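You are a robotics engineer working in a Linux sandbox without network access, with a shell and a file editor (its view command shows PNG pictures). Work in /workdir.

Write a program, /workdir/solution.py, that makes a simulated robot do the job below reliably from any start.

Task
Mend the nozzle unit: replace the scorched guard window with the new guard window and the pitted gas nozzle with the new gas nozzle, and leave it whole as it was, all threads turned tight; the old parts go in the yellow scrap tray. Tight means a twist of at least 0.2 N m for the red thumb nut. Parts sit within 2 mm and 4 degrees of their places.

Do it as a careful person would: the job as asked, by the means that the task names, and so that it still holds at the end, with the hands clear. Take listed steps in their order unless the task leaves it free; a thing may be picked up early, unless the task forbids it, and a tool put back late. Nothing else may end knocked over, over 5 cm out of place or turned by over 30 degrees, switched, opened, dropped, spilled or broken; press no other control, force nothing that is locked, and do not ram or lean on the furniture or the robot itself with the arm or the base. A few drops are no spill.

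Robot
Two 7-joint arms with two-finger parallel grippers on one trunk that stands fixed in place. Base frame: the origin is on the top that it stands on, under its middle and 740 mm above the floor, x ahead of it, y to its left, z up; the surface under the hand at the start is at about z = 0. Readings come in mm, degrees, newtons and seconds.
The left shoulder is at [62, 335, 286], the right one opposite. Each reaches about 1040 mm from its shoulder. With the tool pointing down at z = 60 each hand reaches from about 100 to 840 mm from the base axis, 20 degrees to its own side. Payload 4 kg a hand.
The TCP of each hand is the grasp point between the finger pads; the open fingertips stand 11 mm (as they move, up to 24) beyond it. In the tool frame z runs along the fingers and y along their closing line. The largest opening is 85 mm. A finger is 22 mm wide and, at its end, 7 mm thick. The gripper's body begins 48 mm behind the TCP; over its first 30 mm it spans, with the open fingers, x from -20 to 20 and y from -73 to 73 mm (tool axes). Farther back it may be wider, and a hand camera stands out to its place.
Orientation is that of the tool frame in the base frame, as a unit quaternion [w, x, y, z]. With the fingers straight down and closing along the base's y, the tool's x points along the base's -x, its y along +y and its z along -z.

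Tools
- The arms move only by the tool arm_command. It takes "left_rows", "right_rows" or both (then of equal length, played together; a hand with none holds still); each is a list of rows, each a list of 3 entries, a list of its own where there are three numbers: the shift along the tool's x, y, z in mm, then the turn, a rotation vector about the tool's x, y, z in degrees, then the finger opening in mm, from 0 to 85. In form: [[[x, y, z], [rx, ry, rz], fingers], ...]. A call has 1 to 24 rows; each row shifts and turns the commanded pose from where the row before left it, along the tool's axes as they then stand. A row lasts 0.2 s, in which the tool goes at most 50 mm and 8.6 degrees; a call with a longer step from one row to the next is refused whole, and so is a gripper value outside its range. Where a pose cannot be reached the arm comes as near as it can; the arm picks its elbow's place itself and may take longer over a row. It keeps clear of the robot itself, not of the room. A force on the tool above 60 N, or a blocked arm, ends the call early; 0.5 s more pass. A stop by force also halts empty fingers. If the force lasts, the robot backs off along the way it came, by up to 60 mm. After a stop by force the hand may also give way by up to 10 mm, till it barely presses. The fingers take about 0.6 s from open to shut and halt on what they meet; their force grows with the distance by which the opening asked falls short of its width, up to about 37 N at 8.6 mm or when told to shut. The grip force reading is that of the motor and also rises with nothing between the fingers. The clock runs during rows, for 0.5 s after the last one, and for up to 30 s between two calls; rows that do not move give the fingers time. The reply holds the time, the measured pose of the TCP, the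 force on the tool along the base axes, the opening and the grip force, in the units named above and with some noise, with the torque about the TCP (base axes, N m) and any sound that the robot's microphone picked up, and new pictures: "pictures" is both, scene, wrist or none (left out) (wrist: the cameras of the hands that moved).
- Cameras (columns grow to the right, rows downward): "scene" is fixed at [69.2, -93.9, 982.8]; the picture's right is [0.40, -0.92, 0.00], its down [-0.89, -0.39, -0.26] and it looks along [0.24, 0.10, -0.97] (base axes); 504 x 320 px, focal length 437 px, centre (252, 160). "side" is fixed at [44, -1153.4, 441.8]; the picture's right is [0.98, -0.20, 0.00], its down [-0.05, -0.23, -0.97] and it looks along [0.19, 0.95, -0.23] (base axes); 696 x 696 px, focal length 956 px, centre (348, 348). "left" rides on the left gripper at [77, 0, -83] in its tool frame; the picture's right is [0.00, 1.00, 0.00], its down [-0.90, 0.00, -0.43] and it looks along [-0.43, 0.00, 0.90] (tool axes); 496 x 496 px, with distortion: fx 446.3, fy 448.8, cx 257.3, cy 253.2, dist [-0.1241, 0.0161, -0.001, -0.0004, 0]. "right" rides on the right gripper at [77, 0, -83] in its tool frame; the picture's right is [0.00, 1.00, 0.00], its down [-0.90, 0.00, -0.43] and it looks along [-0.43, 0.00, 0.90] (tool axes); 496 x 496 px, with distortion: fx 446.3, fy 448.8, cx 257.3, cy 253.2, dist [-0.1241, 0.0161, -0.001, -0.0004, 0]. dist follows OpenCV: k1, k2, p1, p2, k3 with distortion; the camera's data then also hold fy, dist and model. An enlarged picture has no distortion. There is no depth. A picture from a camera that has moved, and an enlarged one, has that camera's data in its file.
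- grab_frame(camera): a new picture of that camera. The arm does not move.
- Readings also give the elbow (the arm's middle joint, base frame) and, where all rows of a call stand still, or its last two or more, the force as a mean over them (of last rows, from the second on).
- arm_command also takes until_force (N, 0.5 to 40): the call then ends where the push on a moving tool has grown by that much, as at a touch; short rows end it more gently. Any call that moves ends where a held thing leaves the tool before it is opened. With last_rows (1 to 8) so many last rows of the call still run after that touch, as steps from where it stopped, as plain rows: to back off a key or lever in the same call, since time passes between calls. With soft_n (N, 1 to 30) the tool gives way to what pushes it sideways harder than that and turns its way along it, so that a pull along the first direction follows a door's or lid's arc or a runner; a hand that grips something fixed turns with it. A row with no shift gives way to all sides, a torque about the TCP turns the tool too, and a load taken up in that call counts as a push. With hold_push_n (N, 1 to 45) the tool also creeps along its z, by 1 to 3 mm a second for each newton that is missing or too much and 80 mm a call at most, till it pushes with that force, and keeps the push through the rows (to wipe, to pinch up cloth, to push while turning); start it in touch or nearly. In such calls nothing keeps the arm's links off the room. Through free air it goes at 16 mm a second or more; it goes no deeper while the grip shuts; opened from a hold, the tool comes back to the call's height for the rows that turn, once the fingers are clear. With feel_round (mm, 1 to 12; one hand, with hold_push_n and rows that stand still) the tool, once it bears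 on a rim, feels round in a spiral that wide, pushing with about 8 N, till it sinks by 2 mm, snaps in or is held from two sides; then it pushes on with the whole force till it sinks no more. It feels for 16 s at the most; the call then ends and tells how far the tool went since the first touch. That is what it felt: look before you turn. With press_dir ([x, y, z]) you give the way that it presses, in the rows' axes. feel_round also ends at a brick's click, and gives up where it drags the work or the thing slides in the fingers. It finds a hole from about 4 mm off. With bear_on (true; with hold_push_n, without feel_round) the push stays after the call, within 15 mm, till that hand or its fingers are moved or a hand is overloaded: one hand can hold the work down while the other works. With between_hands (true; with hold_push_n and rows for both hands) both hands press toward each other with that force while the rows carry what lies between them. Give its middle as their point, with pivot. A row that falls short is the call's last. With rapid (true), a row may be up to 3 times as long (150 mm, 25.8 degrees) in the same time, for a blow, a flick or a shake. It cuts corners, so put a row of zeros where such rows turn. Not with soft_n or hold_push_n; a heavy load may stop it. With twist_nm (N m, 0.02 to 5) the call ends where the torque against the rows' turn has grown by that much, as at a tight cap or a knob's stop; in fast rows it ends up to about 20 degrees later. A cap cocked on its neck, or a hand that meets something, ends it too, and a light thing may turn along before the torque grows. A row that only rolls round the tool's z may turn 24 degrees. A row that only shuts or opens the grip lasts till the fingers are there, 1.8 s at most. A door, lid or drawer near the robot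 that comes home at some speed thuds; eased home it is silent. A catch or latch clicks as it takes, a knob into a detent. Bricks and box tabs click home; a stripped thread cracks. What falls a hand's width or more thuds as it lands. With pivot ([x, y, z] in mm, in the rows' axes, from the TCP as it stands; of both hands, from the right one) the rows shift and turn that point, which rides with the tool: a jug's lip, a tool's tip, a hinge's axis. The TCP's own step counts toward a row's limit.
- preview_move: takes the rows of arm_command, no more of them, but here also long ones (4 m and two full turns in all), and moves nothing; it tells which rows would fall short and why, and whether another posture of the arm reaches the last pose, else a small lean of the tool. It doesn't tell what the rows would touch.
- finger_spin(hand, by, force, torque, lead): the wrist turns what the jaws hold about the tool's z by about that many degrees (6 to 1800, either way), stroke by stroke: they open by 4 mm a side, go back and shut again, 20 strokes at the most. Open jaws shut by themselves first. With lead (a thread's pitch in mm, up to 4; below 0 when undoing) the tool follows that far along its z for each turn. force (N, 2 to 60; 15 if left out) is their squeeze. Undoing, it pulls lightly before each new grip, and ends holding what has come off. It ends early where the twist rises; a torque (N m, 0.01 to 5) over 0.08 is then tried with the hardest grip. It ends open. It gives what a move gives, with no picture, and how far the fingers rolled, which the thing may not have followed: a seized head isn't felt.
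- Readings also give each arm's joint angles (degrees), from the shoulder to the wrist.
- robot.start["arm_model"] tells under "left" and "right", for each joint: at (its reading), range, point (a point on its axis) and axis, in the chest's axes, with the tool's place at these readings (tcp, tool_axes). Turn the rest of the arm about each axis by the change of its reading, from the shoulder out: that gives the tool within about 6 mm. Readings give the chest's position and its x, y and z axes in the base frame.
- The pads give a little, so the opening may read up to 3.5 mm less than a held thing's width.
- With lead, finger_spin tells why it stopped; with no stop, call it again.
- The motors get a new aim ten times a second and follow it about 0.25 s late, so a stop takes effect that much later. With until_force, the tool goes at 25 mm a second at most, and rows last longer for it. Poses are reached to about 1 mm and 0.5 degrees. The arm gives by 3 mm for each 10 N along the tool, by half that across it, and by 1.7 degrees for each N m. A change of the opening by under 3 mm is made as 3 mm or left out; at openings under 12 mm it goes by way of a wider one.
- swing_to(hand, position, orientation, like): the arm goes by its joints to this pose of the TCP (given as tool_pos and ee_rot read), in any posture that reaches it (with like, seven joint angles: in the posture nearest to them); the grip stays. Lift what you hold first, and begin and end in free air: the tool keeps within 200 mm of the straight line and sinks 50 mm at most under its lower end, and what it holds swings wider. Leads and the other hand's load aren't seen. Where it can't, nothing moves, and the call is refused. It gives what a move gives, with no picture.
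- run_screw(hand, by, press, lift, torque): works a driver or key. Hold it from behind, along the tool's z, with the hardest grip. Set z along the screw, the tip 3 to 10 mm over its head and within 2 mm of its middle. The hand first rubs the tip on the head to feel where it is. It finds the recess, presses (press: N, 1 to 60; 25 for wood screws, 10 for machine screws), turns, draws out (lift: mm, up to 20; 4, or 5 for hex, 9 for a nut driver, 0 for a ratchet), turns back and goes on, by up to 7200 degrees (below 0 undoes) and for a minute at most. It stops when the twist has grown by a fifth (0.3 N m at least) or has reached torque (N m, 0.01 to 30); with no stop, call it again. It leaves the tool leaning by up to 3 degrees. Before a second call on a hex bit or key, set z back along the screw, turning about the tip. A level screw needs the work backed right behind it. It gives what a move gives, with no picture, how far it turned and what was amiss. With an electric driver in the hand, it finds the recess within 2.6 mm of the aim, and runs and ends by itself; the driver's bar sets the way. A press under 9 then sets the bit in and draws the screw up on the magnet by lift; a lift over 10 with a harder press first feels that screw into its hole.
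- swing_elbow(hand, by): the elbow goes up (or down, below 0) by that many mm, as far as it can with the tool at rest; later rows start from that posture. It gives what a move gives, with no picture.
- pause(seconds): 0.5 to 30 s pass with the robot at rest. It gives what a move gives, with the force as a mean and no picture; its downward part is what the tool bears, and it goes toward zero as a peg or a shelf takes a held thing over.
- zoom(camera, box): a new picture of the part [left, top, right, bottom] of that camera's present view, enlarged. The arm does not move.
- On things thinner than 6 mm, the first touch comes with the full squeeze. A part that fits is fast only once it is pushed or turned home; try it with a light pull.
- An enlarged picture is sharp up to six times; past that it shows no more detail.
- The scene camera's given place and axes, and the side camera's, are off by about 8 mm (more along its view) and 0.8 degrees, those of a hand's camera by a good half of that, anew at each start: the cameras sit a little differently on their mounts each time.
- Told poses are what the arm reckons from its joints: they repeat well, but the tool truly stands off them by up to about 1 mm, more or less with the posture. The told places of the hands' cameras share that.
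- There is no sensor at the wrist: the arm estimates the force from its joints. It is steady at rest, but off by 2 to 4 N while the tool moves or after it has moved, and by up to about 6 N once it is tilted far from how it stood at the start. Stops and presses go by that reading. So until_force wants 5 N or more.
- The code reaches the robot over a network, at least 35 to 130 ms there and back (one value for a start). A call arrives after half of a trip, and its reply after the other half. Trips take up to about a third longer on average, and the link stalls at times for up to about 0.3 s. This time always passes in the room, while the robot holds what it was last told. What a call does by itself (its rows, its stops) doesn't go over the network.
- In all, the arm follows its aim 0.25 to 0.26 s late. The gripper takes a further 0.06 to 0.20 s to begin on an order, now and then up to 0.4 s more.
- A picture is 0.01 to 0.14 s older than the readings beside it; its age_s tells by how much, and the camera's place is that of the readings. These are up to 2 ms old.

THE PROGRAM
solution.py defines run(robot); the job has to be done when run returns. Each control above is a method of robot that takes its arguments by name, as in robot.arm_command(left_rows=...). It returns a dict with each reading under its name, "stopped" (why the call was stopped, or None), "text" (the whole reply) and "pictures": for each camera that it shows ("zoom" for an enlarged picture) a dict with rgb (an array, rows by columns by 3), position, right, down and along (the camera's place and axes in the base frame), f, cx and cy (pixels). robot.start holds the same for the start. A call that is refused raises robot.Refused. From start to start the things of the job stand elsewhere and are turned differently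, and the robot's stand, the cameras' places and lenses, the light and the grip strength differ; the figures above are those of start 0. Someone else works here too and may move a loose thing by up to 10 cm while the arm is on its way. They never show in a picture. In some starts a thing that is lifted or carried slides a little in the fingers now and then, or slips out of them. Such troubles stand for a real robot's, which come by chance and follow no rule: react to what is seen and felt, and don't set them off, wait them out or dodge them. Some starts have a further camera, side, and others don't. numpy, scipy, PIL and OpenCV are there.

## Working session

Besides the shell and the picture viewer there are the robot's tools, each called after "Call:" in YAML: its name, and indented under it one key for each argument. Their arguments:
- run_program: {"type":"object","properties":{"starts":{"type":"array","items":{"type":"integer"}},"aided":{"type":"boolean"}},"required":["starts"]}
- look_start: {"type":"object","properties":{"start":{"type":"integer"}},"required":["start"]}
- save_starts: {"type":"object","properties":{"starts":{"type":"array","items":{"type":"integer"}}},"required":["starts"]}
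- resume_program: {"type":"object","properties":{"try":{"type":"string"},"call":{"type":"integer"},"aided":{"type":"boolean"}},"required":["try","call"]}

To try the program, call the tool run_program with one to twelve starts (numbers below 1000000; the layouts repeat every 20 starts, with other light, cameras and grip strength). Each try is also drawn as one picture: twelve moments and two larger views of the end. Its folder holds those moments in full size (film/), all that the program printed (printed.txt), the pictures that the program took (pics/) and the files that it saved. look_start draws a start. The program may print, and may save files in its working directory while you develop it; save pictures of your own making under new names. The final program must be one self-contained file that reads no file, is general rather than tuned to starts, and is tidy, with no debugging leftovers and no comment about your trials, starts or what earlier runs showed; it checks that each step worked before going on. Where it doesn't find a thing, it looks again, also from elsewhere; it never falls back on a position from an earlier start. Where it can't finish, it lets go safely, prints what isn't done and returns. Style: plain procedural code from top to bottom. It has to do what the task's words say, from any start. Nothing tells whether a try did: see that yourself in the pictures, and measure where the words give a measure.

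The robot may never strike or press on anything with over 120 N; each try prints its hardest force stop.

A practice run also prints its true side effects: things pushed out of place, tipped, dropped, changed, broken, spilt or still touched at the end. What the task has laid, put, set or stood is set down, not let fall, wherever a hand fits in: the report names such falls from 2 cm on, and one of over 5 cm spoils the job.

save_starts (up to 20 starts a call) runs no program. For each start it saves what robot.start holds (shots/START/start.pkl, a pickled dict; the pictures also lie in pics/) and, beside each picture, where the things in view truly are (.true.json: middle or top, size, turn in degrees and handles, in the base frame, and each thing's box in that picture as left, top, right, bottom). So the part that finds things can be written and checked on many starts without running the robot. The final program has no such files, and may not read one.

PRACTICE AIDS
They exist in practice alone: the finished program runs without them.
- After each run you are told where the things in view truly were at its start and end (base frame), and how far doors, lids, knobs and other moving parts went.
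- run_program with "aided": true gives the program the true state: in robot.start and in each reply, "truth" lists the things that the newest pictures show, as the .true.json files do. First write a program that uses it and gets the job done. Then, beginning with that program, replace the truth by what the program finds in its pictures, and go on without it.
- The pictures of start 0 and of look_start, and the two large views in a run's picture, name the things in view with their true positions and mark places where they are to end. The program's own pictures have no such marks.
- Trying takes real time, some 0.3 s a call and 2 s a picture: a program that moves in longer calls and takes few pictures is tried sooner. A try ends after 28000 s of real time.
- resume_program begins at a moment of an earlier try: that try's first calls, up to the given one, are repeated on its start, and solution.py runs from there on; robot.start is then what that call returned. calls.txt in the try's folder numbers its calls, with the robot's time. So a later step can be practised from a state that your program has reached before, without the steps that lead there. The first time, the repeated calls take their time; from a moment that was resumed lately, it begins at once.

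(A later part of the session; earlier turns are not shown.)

```bash
cd /workdir && sed -n 1060,1620p solution.py
```

```text
        if plans and min(plan[0] for plan in plans) < 45 + goal_costs.min():
            break
    return [plan[1:] for plan in sorted(plans, key=lambda plan: plan[0])]


def ways_out(name, misses):
    """Points on the part, their middle, and level directions from there, those toward the most free room first.

    The more attempts have missed, the more the order is shuffled."""
    T = where(name)
    body = apply(T, hull_points(SHAPES[kind(name)]))
    room = np.minimum(room_map(now["bare table"] * (height_map(name) == 0)), 40)
    ways = np.array([pose(yaw=yaw)[:3, 0] for yaw in range(0, 360, 15)])
    merits = np.mean([pixels(room, cells(body + far * ways[:, None])) for far in (25, 50, 75)], axis=(0, 2))
    if kind(name) in ROUND:     # along its axis it doesn't roll away
        merits += 8 * np.abs(ways @ T[:3, 2])
    else:                       # a block on its side tips onto its underside
        merits -= 20 * np.rint(abs(T[2, 1])) * ways @ T[:3, 2]
    merits += np.random.default_rng(misses).uniform(0, 1.5 * misses, len(ways))
    return body, (body.min(axis=0) + body.max(axis=0)) / 2, ways[np.argsort(-merits)]


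def plan_pull(name, misses):
    """A hand, its opening and pose round the near side of a small part, and the shift that pulls that out; or None."""
    maps, (body, middle, ways) = margin_maps(name, *seated), ways_out(name, misses)
    floor = 8.5 if is_over(pose(*middle), where("stand"), np.add(FOOT_HALF, 25)) else 3.5
    for far, way in [*product((65, 40), ways[:6]), *product((40, 22), ways[:12])]:
        frame = pose(*middle[:2], floor, np.degrees(np.arctan2(way[1], way[0])))
        low, high = np.sort(apply(inv(frame), body), axis=0)[[0, -1]]
        width = round(high[1] - low[1])
        points = np.vstack([hull_points(hand_shape(width + 12)), hull_points(hand_shape(width)[:2])])
        shifts = np.array([pose(*out * way[:2], up) for out, up in ((0, 0), (12, 0), (far, 0), (far, 30), (far, 60))])
        for lean, flip in product((28, 15, 40, 50, 58, 0), (0, 180)):
            tips = max(high[0] - 21, 0) + 7 - 0.28 * lean, (low[1] + high[1]) / 2, 11 * np.sin(np.radians(lean))
            tools = shifts @ frame @ pose(*tips, pitch=lean, roll=180) @ pose(z=-fingertip(width), yaw=flip)
            costs = {hand: pose_costs(hand, tools, points, maps).sum() for hand in arms}
            touching = (inside(shape, apply(inv(T) @ tools, points), skin=-2).any() for shape, T in bodies(seated))
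            if np.isfinite(min(costs.values())) and not any(touching):
                return min(costs, key=costs.get), width + 12, tools[0], shifts[2]
    return None


def plan_push(name, misses):
    """A hand, its pose with the shut fingertips behind the part, and the shift to push that by; or None."""
    with_part, maps, (body, middle, ways) = margin_maps(), margin_maps(name), ways_out(name, misses)
    points, turns = hull_points(hand_shape(0)), range(0, 360, 30)
    tips = np.array([pose(0, 0, 0.22 * lean, toward, lean, 180) @ pose(z=-fingertip(0), yaw=spin)
                     for lean, toward, spin in product((10, 24, 38), turns, turns)])
    for way, hand in product(ways[:12], arms):
        behind = middle + way * (((body - middle) @ way).min() - 20)
        tools = pose(*behind[:2], body[:, 2].min() + 2.5, np.degrees(np.arctan2(way[1], way[0]))) @ tips
        costs = pose_costs(hand, tools, points, with_part) + angle_between(tools[:, :3, 2], DOWN)
        for far in (20, 40, 60):
            tools, costs = tools[np.isfinite(costs)], costs[np.isfinite(costs)]
            costs += pose_costs(hand, pose(*far * way) @ tools, points, maps)
        if np.isfinite(costs).any():
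            return hand, tools[costs.argmin()], pose(*60 * way)
    return None


def plan_drag(name, misses):
    """A hand, its pose with an edge of the shut fingertips over the part, and the shift to drag that by; or None."""
    maps, points, (body, middle, ways) = margin_maps(name), hull_points(hand_shape(0)), ways_out(name, misses)
    behind_tips = points[points[:, 2] < fingertip(0) - 20]      # the tips themselves may reach under the unit
    top = body[np.linalg.norm((body - middle)[:, :2], axis=1) < 25, 2].max()
    edges = np.array([pose(0, 0, 0, yaw, lean, 180) @ pose(x=-11 * np.sign(lean), z=-fingertip(0))
                      for yaw in range(0, 360, 10) for lean in (12, -12, 25, -25, 38, -38, 50, -50)])
    for way in ways[:8]:
        tools, drag = pose(*(middle + 6 * way)[:2], top + 4) @ edges, pose(*70 * way)
        costs = {hand: pose_costs(hand, tools, behind_tips, maps) + pose_costs(hand, drag @ tools, points, maps)
                 + np.abs(angle_between(tools[:, :3, 2], DOWN) - 25) for hand in arms}
        hand = min(costs, key=lambda hand: costs[hand].min())
        if np.isfinite(costs[hand].min()):
            return hand, tools[costs[hand].argmin()], drag
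    return None


# ---------------------------------------------------------------- picking up

def still_there(shot, name, span):
    """Measures a thing anew; False if it is more than span from where it was taken to be."""
    before = where(name)
    if name in seated:
        remeasure_unit(shot)
        return True
    T, merit = measure_resting(shot, name, before, span if name == "tray" else min(span, 4))
    if T is not None:
        places[name] = T
    if merit < 1.25 and not spot(shot, name, before[:2, 3], 160, beat=merit + 0.05) and T is None:
        rise(50)
        find(name)
        return False
    return distance(before, places[name]) < span and np.linalg.norm(turn_between(before, places[name])) < 2.5 * span


def approach(name, hand, grip):
    """Brings the open fingers round the part, looking on the way. False if that did not work."""
    use(hand)
    set_fingers(GRIPS[kind(name)][1])
    top = apply(where(name), hull_points(SHAPES[kind(name)]))[:, 2].max()
    over = top + 8 - apply(where(name) @ grip, hand_points(name))[:, 2].min()
    if not travel(pose(z=max(over + 35, 65)) @ where(name) @ grip, then=where(name) @ grip):
        return False
    if abs(wrist_roll() - posture(hand, tool_pose()[None])[2][0]) > 100:    # the arm has wound itself up
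        park()
        return False
    if not still_there(look(), name, 6):
        return False
    if move(pose(z=over) @ where(name) @ grip, 15) and still_there(look(), name, 3):
        unhindered = move(where(name) @ grip, 5, until_force=9)
        if (unhindered or distance(tool_pose(), where(name) @ grip) < 1.5) and still_there(look(), name, 2.5):
            return True
    rise(over)
    return False


def take(name, grip):
    """Notes the part between the shut fingers as held; they have centred it and squared it up."""
    x, _, z = (inv(tool_pose()) @ where(name) - inv(grip))[:3, 3]
    places.pop(name, None)
    if name in seated:
        seated.remove(name)
    now.update({"held": name, "in hand": pose(x, 0, z) @ held_as(name, grip)})


def let_go(T):
    """Opens the fingers and notes the part as left at T."""
    name, now["held"] = now["held"], None
    places[name] = T
    set_fingers(GRIPS[kind(name)][1])


def draw_back(name):
    """Takes the open hand up from the part and looks where that has come to rest."""
    rise(HEIGHTS[kind(name)] + 50)
    shot = look()
    if back_in_seat(shot, name):
        remeasure_unit(shot)
    elif on_unit(name, places[name]):
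        find(name)
    else:
        still_there(shot, name, 4)


def look_round(name):
    """Looks for a part that has fallen or been dragged, and at all the loose things that it may have hit."""
    find(name)
    for other in [other for other in places if other not in (name, "leaflet")]:
        seen_near(other, places[other][:2, 3])


def after_slip(name):
    """Lets go of whatever the fingers have shut on instead, and looks for the part."""
    print(f"the {name} slipped out of the fingers")
    places[name], now["held"] = pose(*where(name)[:2, 3], yaw=yaw_of(where(name))), None
    play([tool_pose()] * 3)
    if reading("opening") > 11:
        rise(-tool_pose()[2, 3], 3, until_force=6)
    set_fingers(GRIPS[kind(name)][1])
    look_round(name)


def pull_clear(name, misses):
    """Pinches a small part from the side and pulls it out. False if there is no room for that."""
    plan = plan_pull(name, misses) if kind(name) in ROUND else None
    if plan is None:
        return False
    hand, opening, tool, shift = plan
    use(hand)
    set_fingers(opening)
    if travel(pose(z=30) @ shift @ tool, then=tool):
        if move(shift @ tool, 5, until_force=7):
            move(tool, 5, until_force=7)
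            set_fingers(0)
            move(pose(z=1) @ shift @ tool, 5, until_force=25)
            set_fingers(opening)
        move(pose(z=60) @ shift @ tool, 10, until_force=25)
    return True


def push_clear(name, misses):
    """Pushes a part toward free room with the shut fingertips. False if they can't get behind it."""
    plan = plan_push(name, misses)
    if plan is None:
        return False
    hand, tool, shift = plan
    use(hand)
    set_fingers(0)
    if travel(pose(z=55) @ tool, then=shift @ tool):
        if move(tool, 5, until_force=7):
            move(shift @ tool, 5, until_force=9)
        rise(60)
    return True


def drag_clear(name, misses):
    """Sets the shut fingertips on a part and drags it toward free room. False if they can't get there."""
    plan = plan_drag(name, misses)
    if plan is None:
        return False
    hand, tool, shift = plan
    use(hand)
    set_fingers(0)
    if travel(pose(z=30) @ shift @ tool, then=tool):
        if move(tool, 5, until_force=7):
            rise(-25, 3, until_force=7)
        move(shift @ tool_pose(), 4, hold_push_n=10)
        rise(60)
    return True


def get_clear(name, misses):
    """Tries to get a part that can't be gripped where it lies into the open, each time in another way."""
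    if in_tray(name) or on_unit(name, where(name)):
        return False
    methods = np.roll([pull_clear, push_clear, drag_clear], -misses)
    if not any(method(name, misses) for method in methods):
        return False
    print(f"the {name} could not be gripped where it lay and was shifted")
    set_fingers(GRIPS[kind(name)][1])
    look_round(name)
    return True


def foot_height():
    return where(now["held"])[2, 3]


def measure_held(shot):
    """Updates how the part sits between the fingers. That it has slid down or swung must show clearly."""
    name, tool = now["held"], shot["tool"]
    width, _, tips = GRIPS[kind(name)]
    pads, T = pose(*(tool @ pose(z=fingertip(width) - 4))[:3, 3], yaw=yaw_of(tool)), tool @ now["in hand"]
    best, merit = measure(shot, name, T, pads, (3, 0, 0, 0, 0, 0), (1.5, 0.4, 0.5, 0.2, 1, 0.7))
    to_beat = merit + 0.1
    for slide, swing in product(range(3, min(int(HEIGHTS[kind(name)] - tips), 22), 6), (0, 8)):
        slid, merit = measure(shot, name, pose(z=-slide) @ T, pads, (1.5, 0, 3, 0, swing, 0),
                              (0.4 + swing / 10, 0.4, 10, 0.2, 1 + swing / 2, 0.7))
        if merit > to_beat + 0.005 * swing:
            best, to_beat = slid, merit + 0.03
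    if best is not None:
        now["in hand"] = inv(tool) @ best
    return best is not None


def pick(name, destination, misses):
    """Grips and lifts the part. False if it is not in the hand afterwards.

    As the misses grow, other grips are tried, and other ways of getting the part into the open."""
    plans = plan_grips(name, destination) or plan_grips(name, "aside")
    if (not plans or misses % 5 == 4) and get_clear(name, misses):
        return False
    if not plans:
        if name in places:
            find(name)
        return False
    hand, grip = plans[misses // 2 % len(plans)]
    if not approach(name, hand, grip):
        return False
    set_fingers(0)
    if abs(reading("opening") - GRIPS[kind(name)][0] + 1) > 3.5:
        set_fingers(GRIPS[kind(name)][1])
        rise(HEIGHTS[kind(name)] + 10)
        return False
    origin, opening = where(name), reading("opening")
    take(name, grip)
    gripped = now["in hand"]
    rise(15, 10)
    measure_held(look())
    if distance(now["in hand"], gripped) > 5 or reading("opening") < opening - 2:
        print(f"the {name} slid in the fingers and is gripped anew")
        rise(origin[2, 3] - 8 - foot_height(), 2, until_force=6)
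        let_go(origin)
        draw_back(name)
        return False
    if on_unit(name, origin) and foot_height() < FREE_AT[kind(name)] + 6:
        rise(FREE_AT[kind(name)] + 8 - foot_height(), 10)
    return True


# ---------------------------------------------------------------- putting down

def hover(name, destination):
    """Carries the held part to above the best goal. Returns that goal, or None."""
    goals, costs = goals_for(name, destination)
    tools = goals @ inv(now["in hand"])
    costs = costs + placing_costs(now["hand"], name, now["in hand"], goals, destination, margin_maps())
    costs += 0.05 * np.abs(wrap(yaw_of(tools) - yaw_of(tool_pose())))
    if destination == "unit" and kind(name) == "nut":
        tools, costs = stroke_poses(now["hand"], goals[0], inv(now["in hand"]))[:1], costs[:1]
    lift = dict(unit=FREE_AT[kind(name)] + 12 - SEATS[name][2, 3], tray=96, aside=25)[destination]
    for _ in range(8):
        if not np.isfinite(costs).any():
            break
        k = costs.argmin()
        if travel(pose(z=lift) @ tools[k], tools[k]):
            return tools[k] @ now["in hand"]
        near = np.linalg.norm(wrists_of(tools) - wrists_of(tools)[k], axis=1) < 100
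        costs[near & (np.abs(wrap(yaw_of(tools) - yaw_of(tools[k]))) < 30)] = np.inf
    return None


def lower_onto(goal):
    """Lowers the held part until it bears on something. True if that is at the goal."""
    tool = goal @ inv(now["in hand"])
    if move(pose(z=10) @ tool, 5, until_force=9):
        move(pose(z=-12) @ tool, 3, until_force=6)
    if foot_height() > goal[2, 3] + 4:
        measure_held(look())
    return foot_height() < goal[2, 3] + 4


def tray_stays(shot):
    """Whether the tray is where it was; if not, it and what is in it are located anew."""
    contents = [name for name in places if in_tray(name)]
    if still_there(shot, "tray", 12):
        return True
    for name in contents:
        spot(shot, name, places["tray"][:2, 3], 160)
    return False


def set_down(name, destination):
    """Sets the held part down in the tray or aside on the table. True if it was let go there."""
    goal = hover(name, destination)
    if goal is None:
        return False
    shot = look()
    measure_held(shot)
    if destination == "tray" and not tray_stays(shot):
        return False
    if not lower_onto(goal):
        cv2.circle(now["bare table"], cells(goal[:3, 3]).astype(int).tolist(), 20, 0, cv2.FILLED)
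        rise(40)
        return False
    let_go(goal)
    draw_back(name)
    return True


def line_up(name):
    """Carries the held part over its seat and lines it up there by sight. Returns the goal, or None."""
    goal = hover(name, "unit")
    if goal is None:
        return None
    goal = inv(where("stand")) @ goal
    shot = look()
    if not measure_held(shot):
        return None
    remeasure_unit(shot)
    goal = where("stand") @ goal
    move(pose(z=FREE_AT[kind(name)] + 4 - goal[2, 3]) @ goal @ inv(now["in hand"]), 4, until_force=9)
    return goal


def insert(name):
    """Seats the held part in the unit, feeling for the way where it catches. True if it was let go there."""
    goal = line_up(name)
    if goal is None:
        return False
    for _ in range(3):
        rise(goal[2, 3] - 10 - foot_height(), 2.5, until_force=9)
        if foot_height() < goal[2, 3] + 1.5:
            break
        play([tool_pose()] * 2, hold_push_n=10, feel_round=3)
    if foot_height() > goal[2, 3] + 2:
        rise(FREE_AT[kind(name)] + 10 - foot_height(), 8)
        return False
    let_go(goal)
    draw_back(name)
    return True


# ---------------------------------------------------------------- the thumb nuts

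PITCH, STROKE = 1.25, 280.0
LEAD = PITCH * STROKE / 360


def on_stud(name):
    T = inv(where("stand")) @ where(name)
    off_stud = np.linalg.norm(T[:2, 3] - STUDS, axis=1).min()
    return kind(name) == "nut" and T[2, 2] > 0.95 and T[2, 3] > 90 and off_stud < 4


def roll(by, advance, **options):
    """Rolls the tool clockwise about its own axis and advances it along that."""
    shares = np.linspace(0, 1, int(np.ceil(abs(by) / 23.5)) + 1)[1:]
    return play([tool_pose() @ pose(z=share * advance, yaw=share * by) for share in shares], **options)


def on_thread():
    """Whether the gripped nut holds against a light pull."""
    height = tool_pose()[2, 3]
    rise(3.5)
    fast = tool_pose()[2, 3] - height < 1.4
    rise(-3.5)
    return fast


def roll_back(by, height):
    """Opens the fingers and rolls them round the nut, to the given height."""
    set_fingers(36)
    roll(by, tool_pose()[2, 3] - height)
    if abs(tool_pose()[2, 3] - height) > 1.5:
        rise(height - tool_pose()[2, 3])


def unscrew(name):
    """Turns the nut off its stud and lifts it. False if it is not in the hand afterwards."""
    grip, maps = grasp(name, 0), margin_maps(name, *seated)
    costs = {hand: pose_costs(hand, stroke_poses(hand, where(name), grip), hand_points(name), maps).mean()
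             + 30 * (hand != now["hand"]) for hand in arms}
    for hand in sorted(costs, key=costs.get):
        start = inv(where(name)) @ stroke_poses(hand, where(name), grip)[-1]
        if np.isfinite(costs[hand]) and approach(name, hand, start):
            break
    else:
        return False
    height, last_height = (where(name) @ grip)[2, 3], STUD_TOP - 0.5 + grip[2, 3]
    for strokes in range(1, 17):
        set_fingers(0)
        if not roll(-STROKE, -LEAD):
            set_fingers(GRIPS["nut"][1])
            rise(50)
            park()
            return False
        if strokes >= 4 and not (gripping(name) and on_thread()):
            break
        roll_back(STROKE, min(height + strokes * LEAD, last_height))
    else:
        raise RuntimeError(f"the {name} does not come off")
    take(name, grip)
    now["in hand"] = held_as(name, grip)
    rise(14, 7)
    return True


def screw_on(name):
    """Starts the held nut on its stud and turns it down tight. True if it was let go there."""
    goal = line_up(name)
    if goal is None:
        return False
    rise(-10, 2, until_force=6)
    roll(STROKE, 0, hold_push_n=5)
    if not on_thread():
        rise(14, 7)
        return False
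    height, left = (goal @ grasp(name, 0))[2, 3], foot_height() - goal[2, 3]
    let_go(goal)
    for _ in range(7):
        roll_back(-STROKE, height + max(left, 0))
        set_fingers(0)
        roll(STROKE, np.clip(left, 0, LEAD))
        left -= LEAD
    roll_back(-STROKE / 2, height + 1)
    tight = tighten(height + 1)
    draw_back(name)
    return tight


def tighten(height):
    """Spins the nut on until the wrist feels well over the twist that the task asks for, then hand-tight."""
    for _ in range(5):
        now["reply"] = now["robot"].finger_spin(hand=now["hand"], by=300, force=30, torque=0.3, lead=PITCH)
        if "twist" in (now["reply"]["stopped"] or ""):
            set_fingers(0)
            roll(70, 0)
            set_fingers(GRIPS["nut"][1])
            return True
        rise(height - tool_pose()[2, 3])
    return False


# ---------------------------------------------------------------- the job

STEPS = [("first nut", "aside"), ("second nut", "aside"), ("retainer", "aside"), ("old nozzle", "tray"),
         ("block", "aside"), ("old window", "tray"), ("new window", "unit"), ("block", "unit"),
         ("new nozzle", "unit"), ("retainer", "unit"), ("first nut", "unit"), ("second nut", "unit")]


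def arrived(name, destination):
    if destination == "aside":
        return name in places and places[name][2, 2] > 0.99 and not on_unit(name, places[name])
    return name in seated if destination == "unit" else in_tray(name)


def put(name, destination):
    if destination != "unit":
        return set_down(name, destination)
    return screw_on(name) if kind(name) == "nut" else insert(name)


def bring(name, destination):
    """Takes the part to the unit, the tray or aside, until it has been set there and is seen to stay.

    A part that can't be put there as it is held is set aside and gripped anew."""
    misses = 0
    for _ in range(24):
        try:
            if unscrew(name) if on_stud(name) else pick(name, destination, misses):
                misses = 0
                for place in [destination] * 2 + ["aside"] * 3:
                    if now["held"] and put(name, place) and arrived(name, destination):
                        return
            else:
                misses += 1
        except Slipped:
            after_slip(name)
        if now["held"] or misses > 11:
            break
    if not arrived(name, destination):
        raise RuntimeError(f"the {name} could not be put where it belongs")


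def check_tray():
    """Makes sure that both old parts lie in the tray."""
    find("tray")
    for name in ("old nozzle", "old window"):
        find(name)
        if not in_tray(name):
            bring(name, "tray")


def give_up():
    """Sets down what the hand holds, or opens it where it is, and lifts it clear."""
    if now["held"]:
        with suppress(Exception):
            hover(now["held"], "aside")
        with suppress(Slipped):
            rise(-foot_height() - 15, 4, until_force=7)
    now["held"] = None
    set_fingers(min(reading("opening") + 12, 85))
    rise(70)


def run(robot):
    now.update({"robot": robot, "reply": robot.start, "hand": "right", "held": None, "scene shift": pose()})
    for hand in ("left", "right"):
        base = np.add(robot.start["arm_model"][hand]["point"][0], robot.start["chest position"])
        arms[hand] = dict(shoulder=np.r_[base[:2], robot.start["chest position"][2]], opening=85)
    to_do = list(STEPS)
    try:
        survey()
        while to_do:
            bring(*to_do[0])
            print("done: %s to %s" % to_do.pop(0))
        check_tray()
        print("done: the unit is mended and the old parts lie in the tray")
    except Exception as trouble:
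        print(f"stopped: {trouble}")
        print("not done: " + (", ".join("%s to %s" % step for step in to_do) or "the last look into the tray"))
        give_up()
    park()
```

Call:
run_program:
  starts: [917,918,919,920,921,922,923,924,925,926,927,928]
  aided: false

```text
start 917: the program ran to its end; ended at 843 s after 425 calls; force stops 0; side effects: none; picture: runs/042_start917/film.png
truly, at the start (base frame, mm): new guard window middle [335.0, 212.0, 7.0], turned -83.0 degrees; cross jet block middle [335.0, -20.0, 79.0], turned -90.0 degrees; new gas nozzle middle [243.0, -40.0, 24.0], turned 138.0 degrees; nozzle retainer middle [335.0, -20.0, 95.0], turned -90.0 degrees; red thumb nut middle [335.0, 32.0, 106.0], turned -90.0 degrees; red thumb nut middle [335.0, -72.0, 106.0], turned -90.0 degrees; pitted gas nozzle middle [335.0, -20.0, 110.0], turned -90.0 degrees; yellow scrap tray top [221.0, -286.0, 4.0], turned -71.0 degrees; nozzle unit leaflet middle [565.0, -78.0, 133.0], turned -85.0 degrees; yellow scrap tray middle [221.0, -286.0, 15.0], turned -71.0 degrees
truly, at the end (base frame, mm): new guard window middle [335.0, -20.0, 69.0], turned -83.0 degrees; cross jet block middle [335.0, -20.0, 79.0], turned -90.0 degrees; new gas nozzle middle [335.0, -20.0, 110.0], turned 149.0 degrees; nozzle retainer middle [335.0, -20.0, 95.0], turned -90.0 degrees; red thumb nut middle [335.0, 32.0, 106.0], turned -32.0 degrees; red thumb nut middle [335.0, -72.0, 106.0], turned -86.0 degrees; scorched guard window middle [232.0, -317.0, 11.0], turned -81.0 degrees; pitted gas nozzle middle [203.0, -252.0, 28.0], turned -101.0 degrees; yellow scrap tray top [221.0, -286.0, 4.0], turned -71.0 degrees
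done: first nut to aside
done: second nut to aside
done: retainer to aside
done: old nozzle to tray
done: block to aside
done: old window to tray
done: new window to unit
done: block to unit
done: new nozzle to unit
done: retainer to unit
done: first nut to unit
done: second nut to unit
done: the unit is mended and the old parts lie in the tray

start 918: the program ran to its end; ended at 777 s after 412 calls; force stops 0; side effects: none; picture: runs/042_start918/film.png
truly, at the start (base frame, mm): new guard window middle [457.0, 127.0, 7.0], turned -73.0 degrees; cross jet block middle [335.0, -20.0, 79.0], turned -90.0 degrees; new gas nozzle middle [308.0, 253.0, 24.0], turned 2.0 degrees; nozzle retainer middle [335.0, -20.0, 95.0], turned -90.0 degrees; red thumb nut middle [335.0, 32.0, 106.0], turned -90.0 degrees; red thumb nut middle [335.0, -72.0, 106.0], turned -90.0 degrees; pitted gas nozzle middle [335.0, -20.0, 110.0], turned -90.0 degrees; yellow scrap tray top [308.0, -188.0, 4.0], turned 88.0 degrees; nozzle unit leaflet middle [552.0, -143.0, 133.0], turned -84.0 degrees; yellow scrap tray middle [308.0, -188.0, 15.0], turned 88.0 degrees
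truly, at the end (base frame, mm): new guard window middle [335.0, -20.0, 69.0], turned -74.0 degrees; cross jet block middle [335.0, -20.0, 79.0], turned -90.0 degrees; new gas nozzle middle [335.0, -20.0, 110.0], turned 1.0 degrees; nozzle retainer middle [335.0, -20.0, 95.0], turned -90.0 degrees; red thumb nut middle [335.0, 32.0, 106.0], turned 9.0 degrees; red thumb nut middle [335.0, -72.0, 106.0], turned -31.0 degrees; scorched guard window middle [305.0, -221.0, 11.0], turned -103.0 degrees; pitted gas nozzle middle [306.0, -156.0, 28.0], turned -41.0 degrees; yellow scrap tray top [308.0, -188.0, 4.0], turned 88.0 degrees
done: first nut to aside
done: second nut to aside
done: retainer to aside
done: old nozzle to tray
done: block to aside
done: old window to tray
done: new window to unit
done: block to unit
done: new nozzle to unit
done: retainer to unit
done: first nut to unit
done: second nut to unit
done: the unit is mended and the old parts lie in the tray

start 919: the program ran to its end; ended at 842 s after 432 calls; force stops 0; side effects: none; picture: runs/042_start919/film.png
truly, at the start (base frame, mm): new guard window middle [166.0, -6.0, 7.0], turned -96.0 degrees; cross jet block middle [285.0, -20.0, 79.0], turned -90.0 degrees; new gas nozzle middle [358.0, 70.0, 24.0], turned 73.0 degrees; nozzle retainer middle [285.0, -20.0, 95.0], turned -90.0 degrees; red thumb nut middle [285.0, 32.0, 106.0], turned -90.0 degrees; red thumb nut middle [285.0, -72.0, 106.0], turned -90.0 degrees; pitted gas nozzle middle [285.0, -20.0, 110.0], turned -90.0 degrees; yellow scrap tray top [217.0, -331.0, 4.0], turned -119.0 degrees; nozzle unit leaflet middle [551.0, 12.0, 133.0], turned -81.0 degrees; yellow scrap tray middle [217.0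, -331.0, 15.0], turned -119.0 degrees
truly, at the end (base frame, mm): new guard window middle [285.0, -20.0, 69.0], turned -106.0 degrees; cross jet block middle [285.0, -20.0, 79.0], turned -90.0 degrees; new gas nozzle middle [285.0, -20.0, 110.0], turned -7.0 degrees; nozzle retainer middle [285.0, -20.0, 95.0], turned -90.0 degrees; red thumb nut middle [285.0, 32.0, 106.0], turned 90.0 degrees; red thumb nut middle [285.0, -72.0, 106.0], turned -14.0 degrees; scorched guard window middle [209.0, -346.0, 11.0], turned -129.0 degrees; pitted gas nozzle middle [235.0, -301.0, 28.0], turned -139.0 degrees; yellow scrap tray top [217.0, -331.0, 4.0], turned -119.0 degrees
done: first nut to aside
done: second nut to aside
done: retainer to aside
done: old nozzle to tray
done: block to aside
done: old window to tray
done: new window to unit
done: block to unit
done: new nozzle to unit
done: retainer to unit
done: first nut to unit
done: second nut to unit
done: the unit is mended and the old parts lie in the tray

start 920: the program ran to its end; ended at 785 s after 428 calls; force stops 0; side effects: none; picture: runs/042_start920/film.png
truly, at the start (base frame, mm): new guard window middle [378.0, 48.0, 7.0], turned -26.0 degrees; cross jet block middle [285.0, -20.0, 79.0], turned -90.0 degrees; new gas nozzle middle [288.0, 184.0, 24.0], turned -98.0 degrees; nozzle retainer middle [285.0, -20.0, 95.0], turned -90.0 degrees; red thumb nut middle [285.0, 32.0, 106.0], turned -90.0 degrees; red thumb nut middle [285.0, -72.0, 106.0], turned -90.0 degrees; pitted gas nozzle middle [285.0, -20.0, 110.0], turned -90.0 degrees; yellow scrap tray top [267.0, -229.0, 4.0], turned -108.0 degrees; nozzle unit leaflet middle [548.0, -19.0, 133.0], turned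 -82.0 degrees; yellow scrap tray middle [267.0, -229.0, 15.0], turned -108.0 degrees
truly, at the end (base frame, mm): new guard window middle [285.0, -20.0, 69.0], turned -16.0 degrees; cross jet block middle [285.0, -20.0, 79.0], turned -90.0 degrees; new gas nozzle middle [285.0, -20.0, 110.0], turned -98.0 degrees; nozzle retainer middle [285.0, -20.0, 95.0], turned -90.0 degrees; red thumb nut middle [285.0, 32.0, 106.0], turned 57.0 degrees; red thumb nut middle [285.0, -72.0, 106.0], turned -12.0 degrees; scorched guard window middle [277.0, -201.0, 11.0], turned -129.0 degrees; pitted gas nozzle middle [258.0, -256.0, 28.0], turned -107.0 degrees; yellow scrap tray top [267.0, -229.0, 4.0], turned -108.0 degrees
done: first nut to aside
done: second nut to aside
done: retainer to aside
done: old nozzle to tray
done: block to aside
done: old window to tray
done: new window to unit
done: block to unit
done: new nozzle to unit
done: retainer to unit
done: first nut to unit
done: second nut to unit
done: the unit is mended and the old parts lie in the tray

start 921: the program ran to its end; ended at 828 s after 412 calls; force stops 0; side effects: none; picture: runs/042_start921/film.png
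truly, at the start (base frame, mm): new guard window middle [420.0, 125.0, 7.0], turned -139.0 degrees; cross jet block middle [335.0, 30.0, 79.0], turned -90.0 degrees; new gas nozzle middle [306.0, 146.0, 24.0], turned 169.0 degrees; nozzle retainer middle [335.0, 30.0, 95.0], turned -90.0 degrees; red thumb nut middle [335.0, 82.0, 106.0], turned -90.0 degrees; red thumb nut middle [335.0, -22.0, 106.0], turned -90.0 degrees; pitted gas nozzle middle [335.0, 30.0, 110.0], turned -90.0 degrees; yellow scrap tray top [372.0, -204.0, 4.0], turned -110.0 degrees; nozzle unit leaflet middle [597.0, -28.0, 133.0], turned -91.0 degrees; yellow scrap tray middle [372.0, -204.0, 15.0], turned -110.0 degrees
truly, at the end (base frame, mm): new guard window middle [335.0, 30.0, 69.0], turned -139.0 degrees; cross jet block middle [335.0, 30.0, 79.0], turned -90.0 degrees; new gas nozzle middle [335.0, 31.0, 110.0], turned 169.0 degrees; nozzle retainer middle [335.0, 31.0, 95.0], turned -90.0 degrees; red thumb nut middle [335.0, 82.0, 106.0], turned -98.0 degrees; red thumb nut middle [335.0, -22.0, 106.0], turned -49.0 degrees; scorched guard window middle [362.0, -233.0, 11.0], turned -80.0 degrees; pitted gas nozzle middle [384.0, -177.0, 28.0], turned -150.0 degrees; yellow scrap tray top [372.0, -204.0, 4.0], turned -110.0 degrees
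done: first nut to aside
done: second nut to aside
done: retainer to aside
done: old nozzle to tray
done: block to aside
done: old window to tray
done: new window to unit
done: block to unit
done: new nozzle to unit
done: retainer to unit
done: first nut to unit
done: second nut to unit
done: the unit is mended and the old parts lie in the tray

start 922: the program ran to its end; ended at 844 s after 463 calls; force stops 0; side effects: none; picture: runs/042_start922/film.png
truly, at the start (base frame, mm): new guard window middle [153.0, 266.0, 7.0], turned -1.0 degrees; cross jet block middle [235.0, -70.0, 79.0], turned -90.0 degrees; new gas nozzle middle [302.0, 103.0, 24.0], turned -161.0 degrees; nozzle retainer middle [235.0, -70.0, 95.0], turned -90.0 degrees; red thumb nut middle [235.0, -18.0, 106.0], turned -90.0 degrees; red thumb nut middle [235.0, -122.0, 106.0], turned -90.0 degrees; pitted gas nozzle middle [235.0, -70.0, 110.0], turned -90.0 degrees; yellow scrap tray top [258.0, -288.0, 4.0], turned -101.0 degrees; nozzle unit leaflet middle [481.0, -92.0, 133.0], turned -93.0 degrees; yellow scrap tray middle [258.0, -288.0, 15.0], turned -101.0 degrees
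truly, at the end (base frame, mm): new guard window middle [235.0, -70.0, 69.0], turned 99.0 degrees; cross jet block middle [235.0, -70.0, 79.0], turned -90.0 degrees; new gas nozzle middle [235.0, -70.0, 110.0], turned -161.0 degrees; nozzle retainer middle [235.0, -70.0, 95.0], turned -90.0 degrees; red thumb nut middle [235.0, -18.0, 106.0], turned -31.0 degrees; red thumb nut middle [235.0, -122.0, 106.0], turned 70.0 degrees; scorched guard window middle [253.0, -318.0, 11.0], turned -132.0 degrees; pitted gas nozzle middle [262.0, -253.0, 28.0], turned -146.0 degrees; yellow scrap tray top [258.0, -288.0, 4.0], turned -101.0 degrees
done: first nut to aside
done: second nut to aside
done: retainer to aside
the old nozzle slid in the fingers and is gripped anew
done: old nozzle to tray
done: block to aside
done: old window to tray
done: new window to unit
done: block to unit
done: new nozzle to unit
the retainer slipped out of the fingers
done: retainer to unit
done: first nut to unit
done: second nut to unit
done: the unit is mended and the old parts lie in the tray

start 923: the program ran to its end; ended at 832 s after 428 calls; force stops 0; side effects: none; picture: runs/042_start923/film.png
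truly, at the start (base frame, mm): new guard window middle [586.0, 18.0, 7.0], turned -5.0 degrees; cross jet block middle [470.0, -15.0, 79.0], turned 0.0 degrees; new gas nozzle middle [514.0, 63.0, 24.0], turned 122.0 degrees; nozzle retainer middle [470.0, -15.0, 95.0], turned 0.0 degrees; red thumb nut middle [418.0, -15.0, 106.0], turned 0.0 degrees; red thumb nut middle [522.0, -15.0, 106.0], turned 0.0 degrees; pitted gas nozzle middle [470.0, -15.0, 110.0], turned 0.0 degrees; yellow scrap tray top [736.0, -84.0, 4.0], turned -15.0 degrees; nozzle unit leaflet middle [527.0, 208.0, 133.0], turned 2.0 degrees
truly, at the end (base frame, mm): new guard window middle [470.0, -15.0, 69.0], turned -6.0 degrees; cross jet block middle [470.0, -15.0, 79.0], turned 0.0 degrees; new gas nozzle middle [471.0, -15.0, 110.0], turned 141.0 degrees; nozzle retainer middle [470.0, -15.0, 95.0], turned 0.0 degrees; red thumb nut middle [418.0, -15.0, 106.0], turned -173.0 degrees; red thumb nut middle [522.0, -15.0, 106.0], turned 28.0 degrees; scorched guard window middle [768.0, -92.0, 11.0], turned -15.0 degrees; pitted gas nozzle middle [706.0, -79.0, 28.0], turned 5.0 degrees; yellow scrap tray top [736.0, -84.0, 4.0], turned -15.0 degrees; bracket leaflet middle [470.0, 591.0, 133.0], turned 180.0 degrees
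done: first nut to aside
done: second nut to aside
done: retainer to aside
done: old nozzle to tray
done: block to aside
done: old window to tray
done: new window to unit
done: block to unit
done: new nozzle to unit
done: retainer to unit
done: first nut to unit
done: second nut to unit
done: the unit is mended and the old parts lie in the tray

start 924: the program ran to its end; ended at 798 s after 420 calls; force stops 0; side effects: none; picture: runs/042_start924/film.png
truly, at the start (base frame, mm): new guard window middle [345.0, 113.0, 7.0], turned -11.0 degrees; cross jet block middle [335.0, -20.0, 79.0], turned -90.0 degrees; new gas nozzle middle [150.0, 144.0, 24.0], turned 16.0 degrees; nozzle retainer middle [335.0, -20.0, 95.0], turned -90.0 degrees; red thumb nut middle [335.0, 32.0, 106.0], turned -90.0 degrees; red thumb nut middle [335.0, -72.0, 106.0], turned -90.0 degrees; pitted gas nozzle middle [335.0, -20.0, 110.0], turned -90.0 degrees; yellow scrap tray top [298.0, -289.0, 4.0], turned -83.0 degrees; nozzle unit leaflet middle [610.0, -67.0, 133.0], turned -98.0 degrees; yellow scrap tray middle [298.0, -289.0, 15.0], turned -83.0 degrees
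truly, at the end (base frame, mm): new guard window middle [335.0, -20.0, 69.0], turned -10.0 degrees; cross jet block middle [335.0, -20.0, 79.0], turned -90.0 degrees; new gas nozzle middle [335.0, -20.0, 110.0], turned 16.0 degrees; nozzle retainer middle [335.0, -20.0, 95.0], turned -90.0 degrees; red thumb nut middle [335.0, 32.0, 106.0], turned -24.0 degrees; red thumb nut middle [335.0, -72.0, 106.0], turned 1.0 degrees; scorched guard window middle [295.0, -256.0, 11.0], turned -103.0 degrees; pitted gas nozzle middle [299.0, -319.0, 28.0], turned -113.0 degrees; yellow scrap tray top [298.0, -289.0, 4.0], turned -83.0 degrees
done: first nut to aside
done: second nut to aside
done: retainer to aside
done: old nozzle to tray
done: block to aside
done: old window to tray
done: new window to unit
done: block to unit
done: new nozzle to unit
done: retainer to unit
done: first nut to unit
done: second nut to unit
done: the unit is mended and the old parts lie in the tray

start 925: the program ran to its end; ended at 821 s after 428 calls; force stops 0; side effects: none; picture: runs/042_start925/film.png
truly, at the start (base frame, mm): new guard window middle [335.0, 150.0, 7.0], turned 33.0 degrees; cross jet block middle [285.0, 30.0, 79.0], turned -90.0 degrees; new gas nozzle middle [291.0, 226.0, 24.0], turned -91.0 degrees; nozzle retainer middle [285.0, 30.0, 95.0], turned -90.0 degrees; red thumb nut middle [285.0, 82.0, 106.0], turned -90.0 degrees; red thumb nut middle [285.0, -22.0, 106.0], turned -90.0 degrees; pitted gas nozzle middle [285.0, 30.0, 110.0], turned -90.0 degrees; yellow scrap tray top [157.0, -138.0, 4.0], turned -96.0 degrees; nozzle unit leaflet middle [541.0, 145.0, 133.0], turned -92.0 degrees; yellow scrap tray middle [157.0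, -138.0, 15.0], turned -96.0 degrees
truly, at the end (base frame, mm): new guard window middle [285.0, 30.0, 69.0], turned 33.0 degrees; cross jet block middle [285.0, 30.0, 79.0], turned -90.0 degrees; new gas nozzle middle [285.0, 30.0, 110.0], turned -91.0 degrees; nozzle retainer middle [285.0, 30.0, 95.0], turned -90.0 degrees; red thumb nut middle [285.0, 82.0, 106.0], turned -3.0 degrees; red thumb nut middle [285.0, -22.0, 106.0], turned 106.0 degrees; scorched guard window middle [153.0, -171.0, 11.0], turned -75.0 degrees; pitted gas nozzle middle [160.0, -104.0, 28.0], turned -125.0 degrees; yellow scrap tray top [157.0, -138.0, 4.0], turned -96.0 degrees
done: first nut to aside
done: second nut to aside
done: retainer to aside
done: old nozzle to tray
done: block to aside
done: old window to tray
done: new window to unit
done: block to unit
done: new nozzle to unit
done: retainer to unit
done: first nut to unit
done: second nut to unit
done: the unit is mended and the old parts lie in the tray

start 926: the program ran to its end; ended at 823 s after 425 calls; force stops 0; side effects: none; picture: runs/042_start926/film.png
truly, at the start (base frame, mm): new guard window middle [256.0, 34.0, 7.0], turned -14.0 degrees; cross jet block middle [335.0, -70.0, 79.0], turned -90.0 degrees; new gas nozzle middle [343.0, 127.0, 24.0], turned -34.0 degrees; nozzle retainer middle [335.0, -70.0, 95.0], turned -90.0 degrees; red thumb nut middle [335.0, -18.0, 106.0], turned -90.0 degrees; red thumb nut middle [335.0, -122.0, 106.0], turned -90.0 degrees; pitted gas nozzle middle [335.0, -70.0, 110.0], turned -90.0 degrees; yellow scrap tray top [316.0, -293.0, 4.0], turned -94.0 degrees; yellow scrap tray middle [316.0, -293.0, 15.0], turned -94.0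 degrees; nozzle unit leaflet middle [628.0, -173.0, 133.0], turned -92.0 degrees
truly, at the end (base frame, mm): new guard window middle [335.0, -70.0, 69.0], turned -15.0 degrees; cross jet block middle [335.0, -70.0, 79.0], turned -90.0 degrees; new gas nozzle middle [335.0, -70.0, 110.0], turned -35.0 degrees; nozzle retainer middle [335.0, -70.0, 95.0], turned -90.0 degrees; red thumb nut middle [335.0, -18.0, 106.0], turned -8.0 degrees; red thumb nut middle [335.0, -122.0, 106.0], turned 49.0 degrees; scorched guard window middle [314.0, -326.0, 11.0], turned -84.0 degrees; pitted gas nozzle middle [316.0, -260.0, 28.0], turned -83.0 degrees; yellow scrap tray top [316.0, -293.0, 4.0], turned -94.0 degrees
done: first nut to aside
done: second nut to aside
done: retainer to aside
done: old nozzle to tray
done: block to aside
done: old window to tray
done: new window to unit
done: block to unit
done: new nozzle to unit
done: retainer to unit
done: first nut to unit
done: second nut to unit
done: the unit is mended and the old parts lie in the tray

start 927: the program ran to its end; ended at 970 s after 484 calls; force stops 0; side effects: none; picture: runs/042_start927/film.png
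truly, at the start (base frame, mm): new guard window middle [191.0, -124.0, 7.0], turned 13.0 degrees; cross jet block middle [185.0, 30.0, 79.0], turned -90.0 degrees; new gas nozzle middle [177.0, 260.0, 24.0], turned -86.0 degrees; nozzle retainer middle [185.0, 30.0, 95.0], turned -90.0 degrees; red thumb nut middle [185.0, 82.0, 106.0], turned -90.0 degrees; red thumb nut middle [185.0, -22.0, 106.0], turned -90.0 degrees; pitted gas nozzle middle [185.0, 30.0, 110.0], turned -90.0 degrees; yellow scrap tray top [252.0, -277.0, 4.0], turned -57.0 degrees; nozzle unit leaflet middle [396.0, 117.0, 133.0], turned -75.0 degrees; yellow scrap tray middle [252.0, -277.0, 15.0], turned -57.0 degrees
truly, at the end (base frame, mm): new guard window middle [185.0, 30.0, 69.0], turned 13.0 degrees; cross jet block middle [185.0, 30.0, 79.0], turned -90.0 degrees; new gas nozzle middle [185.0, 30.0, 110.0], turned -57.0 degrees; nozzle retainer middle [185.0, 30.0, 95.0], turned -90.0 degrees; red thumb nut middle [185.0, 82.0, 106.0], turned -71.0 degrees; red thumb nut middle [185.0, -22.0, 106.0], turned -117.0 degrees; scorched guard window middle [270.0, -304.0, 11.0], turned 143.0 degrees; pitted gas nozzle middle [236.0, -251.0, 28.0], turned -88.0 degrees; yellow scrap tray top [252.0, -277.0, 4.0], turned -57.0 degrees
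done: first nut to aside
done: second nut to aside
done: retainer to aside
done: old nozzle to tray
done: block to aside
done: old window to tray
done: new window to unit
done: block to unit
done: new nozzle to unit
the retainer slipped out of the fingers
done: retainer to unit
done: first nut to unit
done: second nut to unit
done: the unit is mended and the old parts lie in the tray

start 928: the program ran to its end; ended at 935 s after 463 calls; force stops 0; side effects: none; picture: runs/042_start928/film.png
truly, at the start (base frame, mm): new guard window middle [430.0, 274.0, 7.0], turned 99.0 degrees; cross jet block middle [335.0, -20.0, 79.0], turned -90.0 degrees; new gas nozzle middle [421.0, 190.0, 24.0], turned -23.0 degrees; nozzle retainer middle [335.0, -20.0, 95.0], turned -90.0 degrees; red thumb nut middle [335.0, 32.0, 106.0], turned -90.0 degrees; red thumb nut middle [335.0, -72.0, 106.0], turned -90.0 degrees; pitted gas nozzle middle [335.0, -20.0, 110.0], turned -90.0 degrees; yellow scrap tray top [380.0, -332.0, 4.0], turned -72.0 degrees; nozzle unit leaflet middle [599.0, -123.0, 133.0], turned -88.0 degrees; yellow scrap tray middle [380.0, -332.0, 15.0], turned -72.0 degrees
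truly, at the end (base frame, mm): new guard window middle [335.0, -20.0, 69.0], turned 94.0 degrees; cross jet block middle [335.0, -20.0, 79.0], turned -90.0 degrees; new gas nozzle middle [335.0, -20.0, 110.0], turned -24.0 degrees; nozzle retainer middle [335.0, -20.0, 95.0], turned -90.0 degrees; red thumb nut middle [335.0, 32.0, 106.0], turned 33.0 degrees; red thumb nut middle [335.0, -72.0, 106.0], turned -26.0 degrees; scorched guard window middle [390.0, -363.0, 11.0], turned -42.0 degrees; pitted gas nozzle middle [350.0, -306.0, 28.0], turned -72.0 degrees; yellow scrap tray top [380.0, -332.0, 4.0], turned -72.0 degrees
done: first nut to aside
done: second nut to aside
done: retainer to aside
done: old nozzle to tray
done: block to aside
done: old window to tray
done: new window to unit
done: block to unit
done: new nozzle to unit
the retainer slipped out of the fingers
done: retainer to unit
done: first nut to unit
done: second nut to unit
done: the unit is mended and the old parts lie in the tray
```

View /workdir/runs/042_start928/film.png

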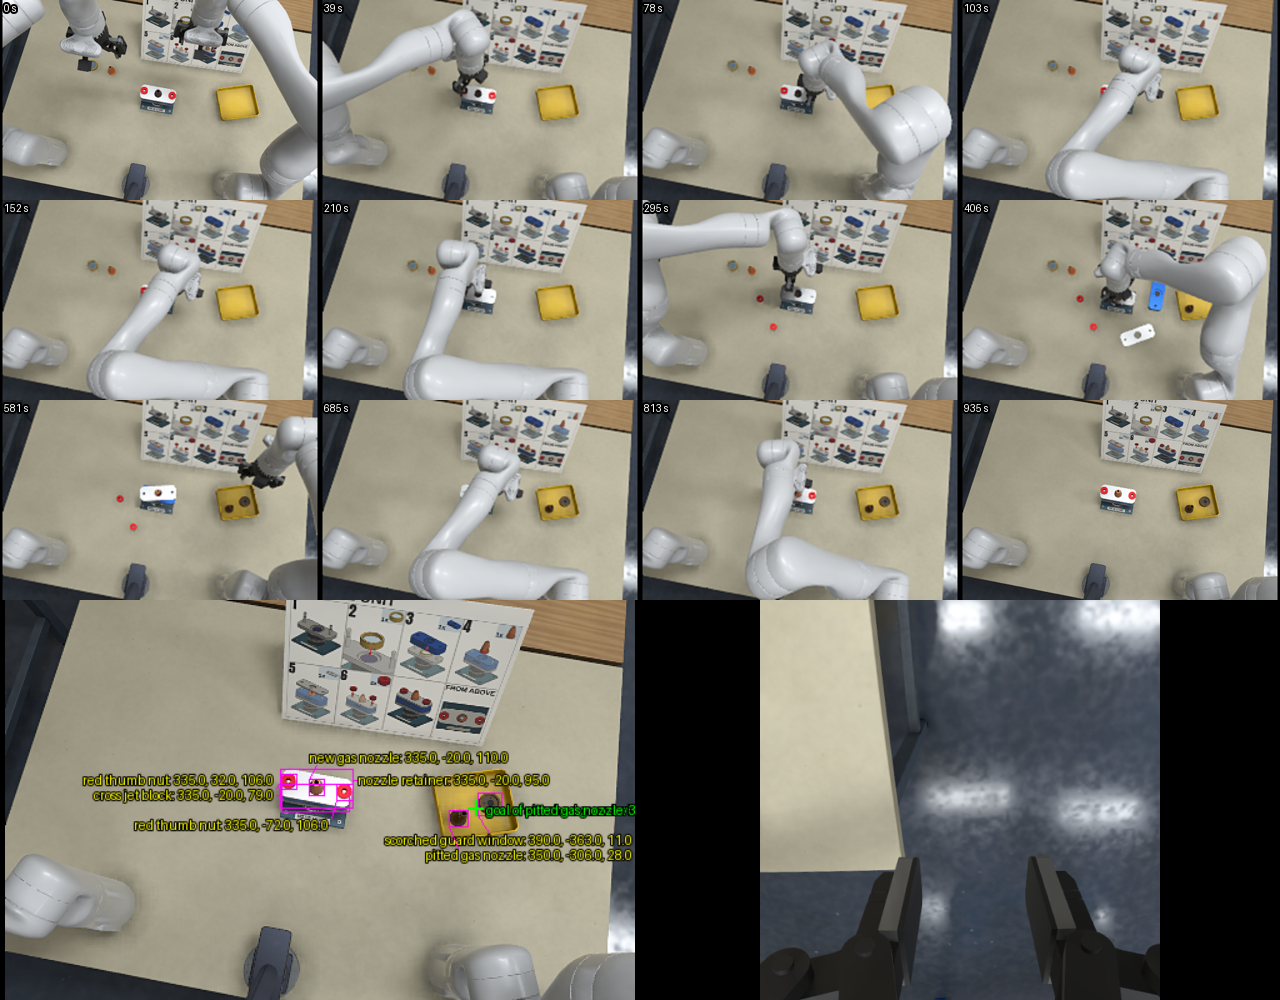

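```bash
cd /workdir; ls runs/042_start928; for s in 922 927 928; do echo == $s; grep -n -i "left the tool\|thud\|crack" runs/042_start$s/calls.txt | cut -c1-260 | head -8; done; echo; for d in runs/042_start*; do echo -n "$d: "; grep -c "finger_spin" $d/calls.txt; done; grep "finger_spin" runs/042_start917/calls.txt | cut -c1-400; cmp solution.py dev/final_v9.py && echo same
```

```text
calls.txt
film
film.png
pics
printed.txt
solution.py
== 922
== 927
== 928

runs/042_start917: 3
runs/042_start918: 2
runs/042_start919: 2
runs/042_start920: 2
runs/042_start921: 2
runs/042_start922: 2
runs/042_start923: 2
runs/042_start924: 2
runs/042_start925: 2
runs/042_start926: 2
runs/042_start927: 2
runs/042_start928: 2
348 666.4 s finger_spin
350 680.0 s finger_spin
408 813.2 s finger_spin
same
```

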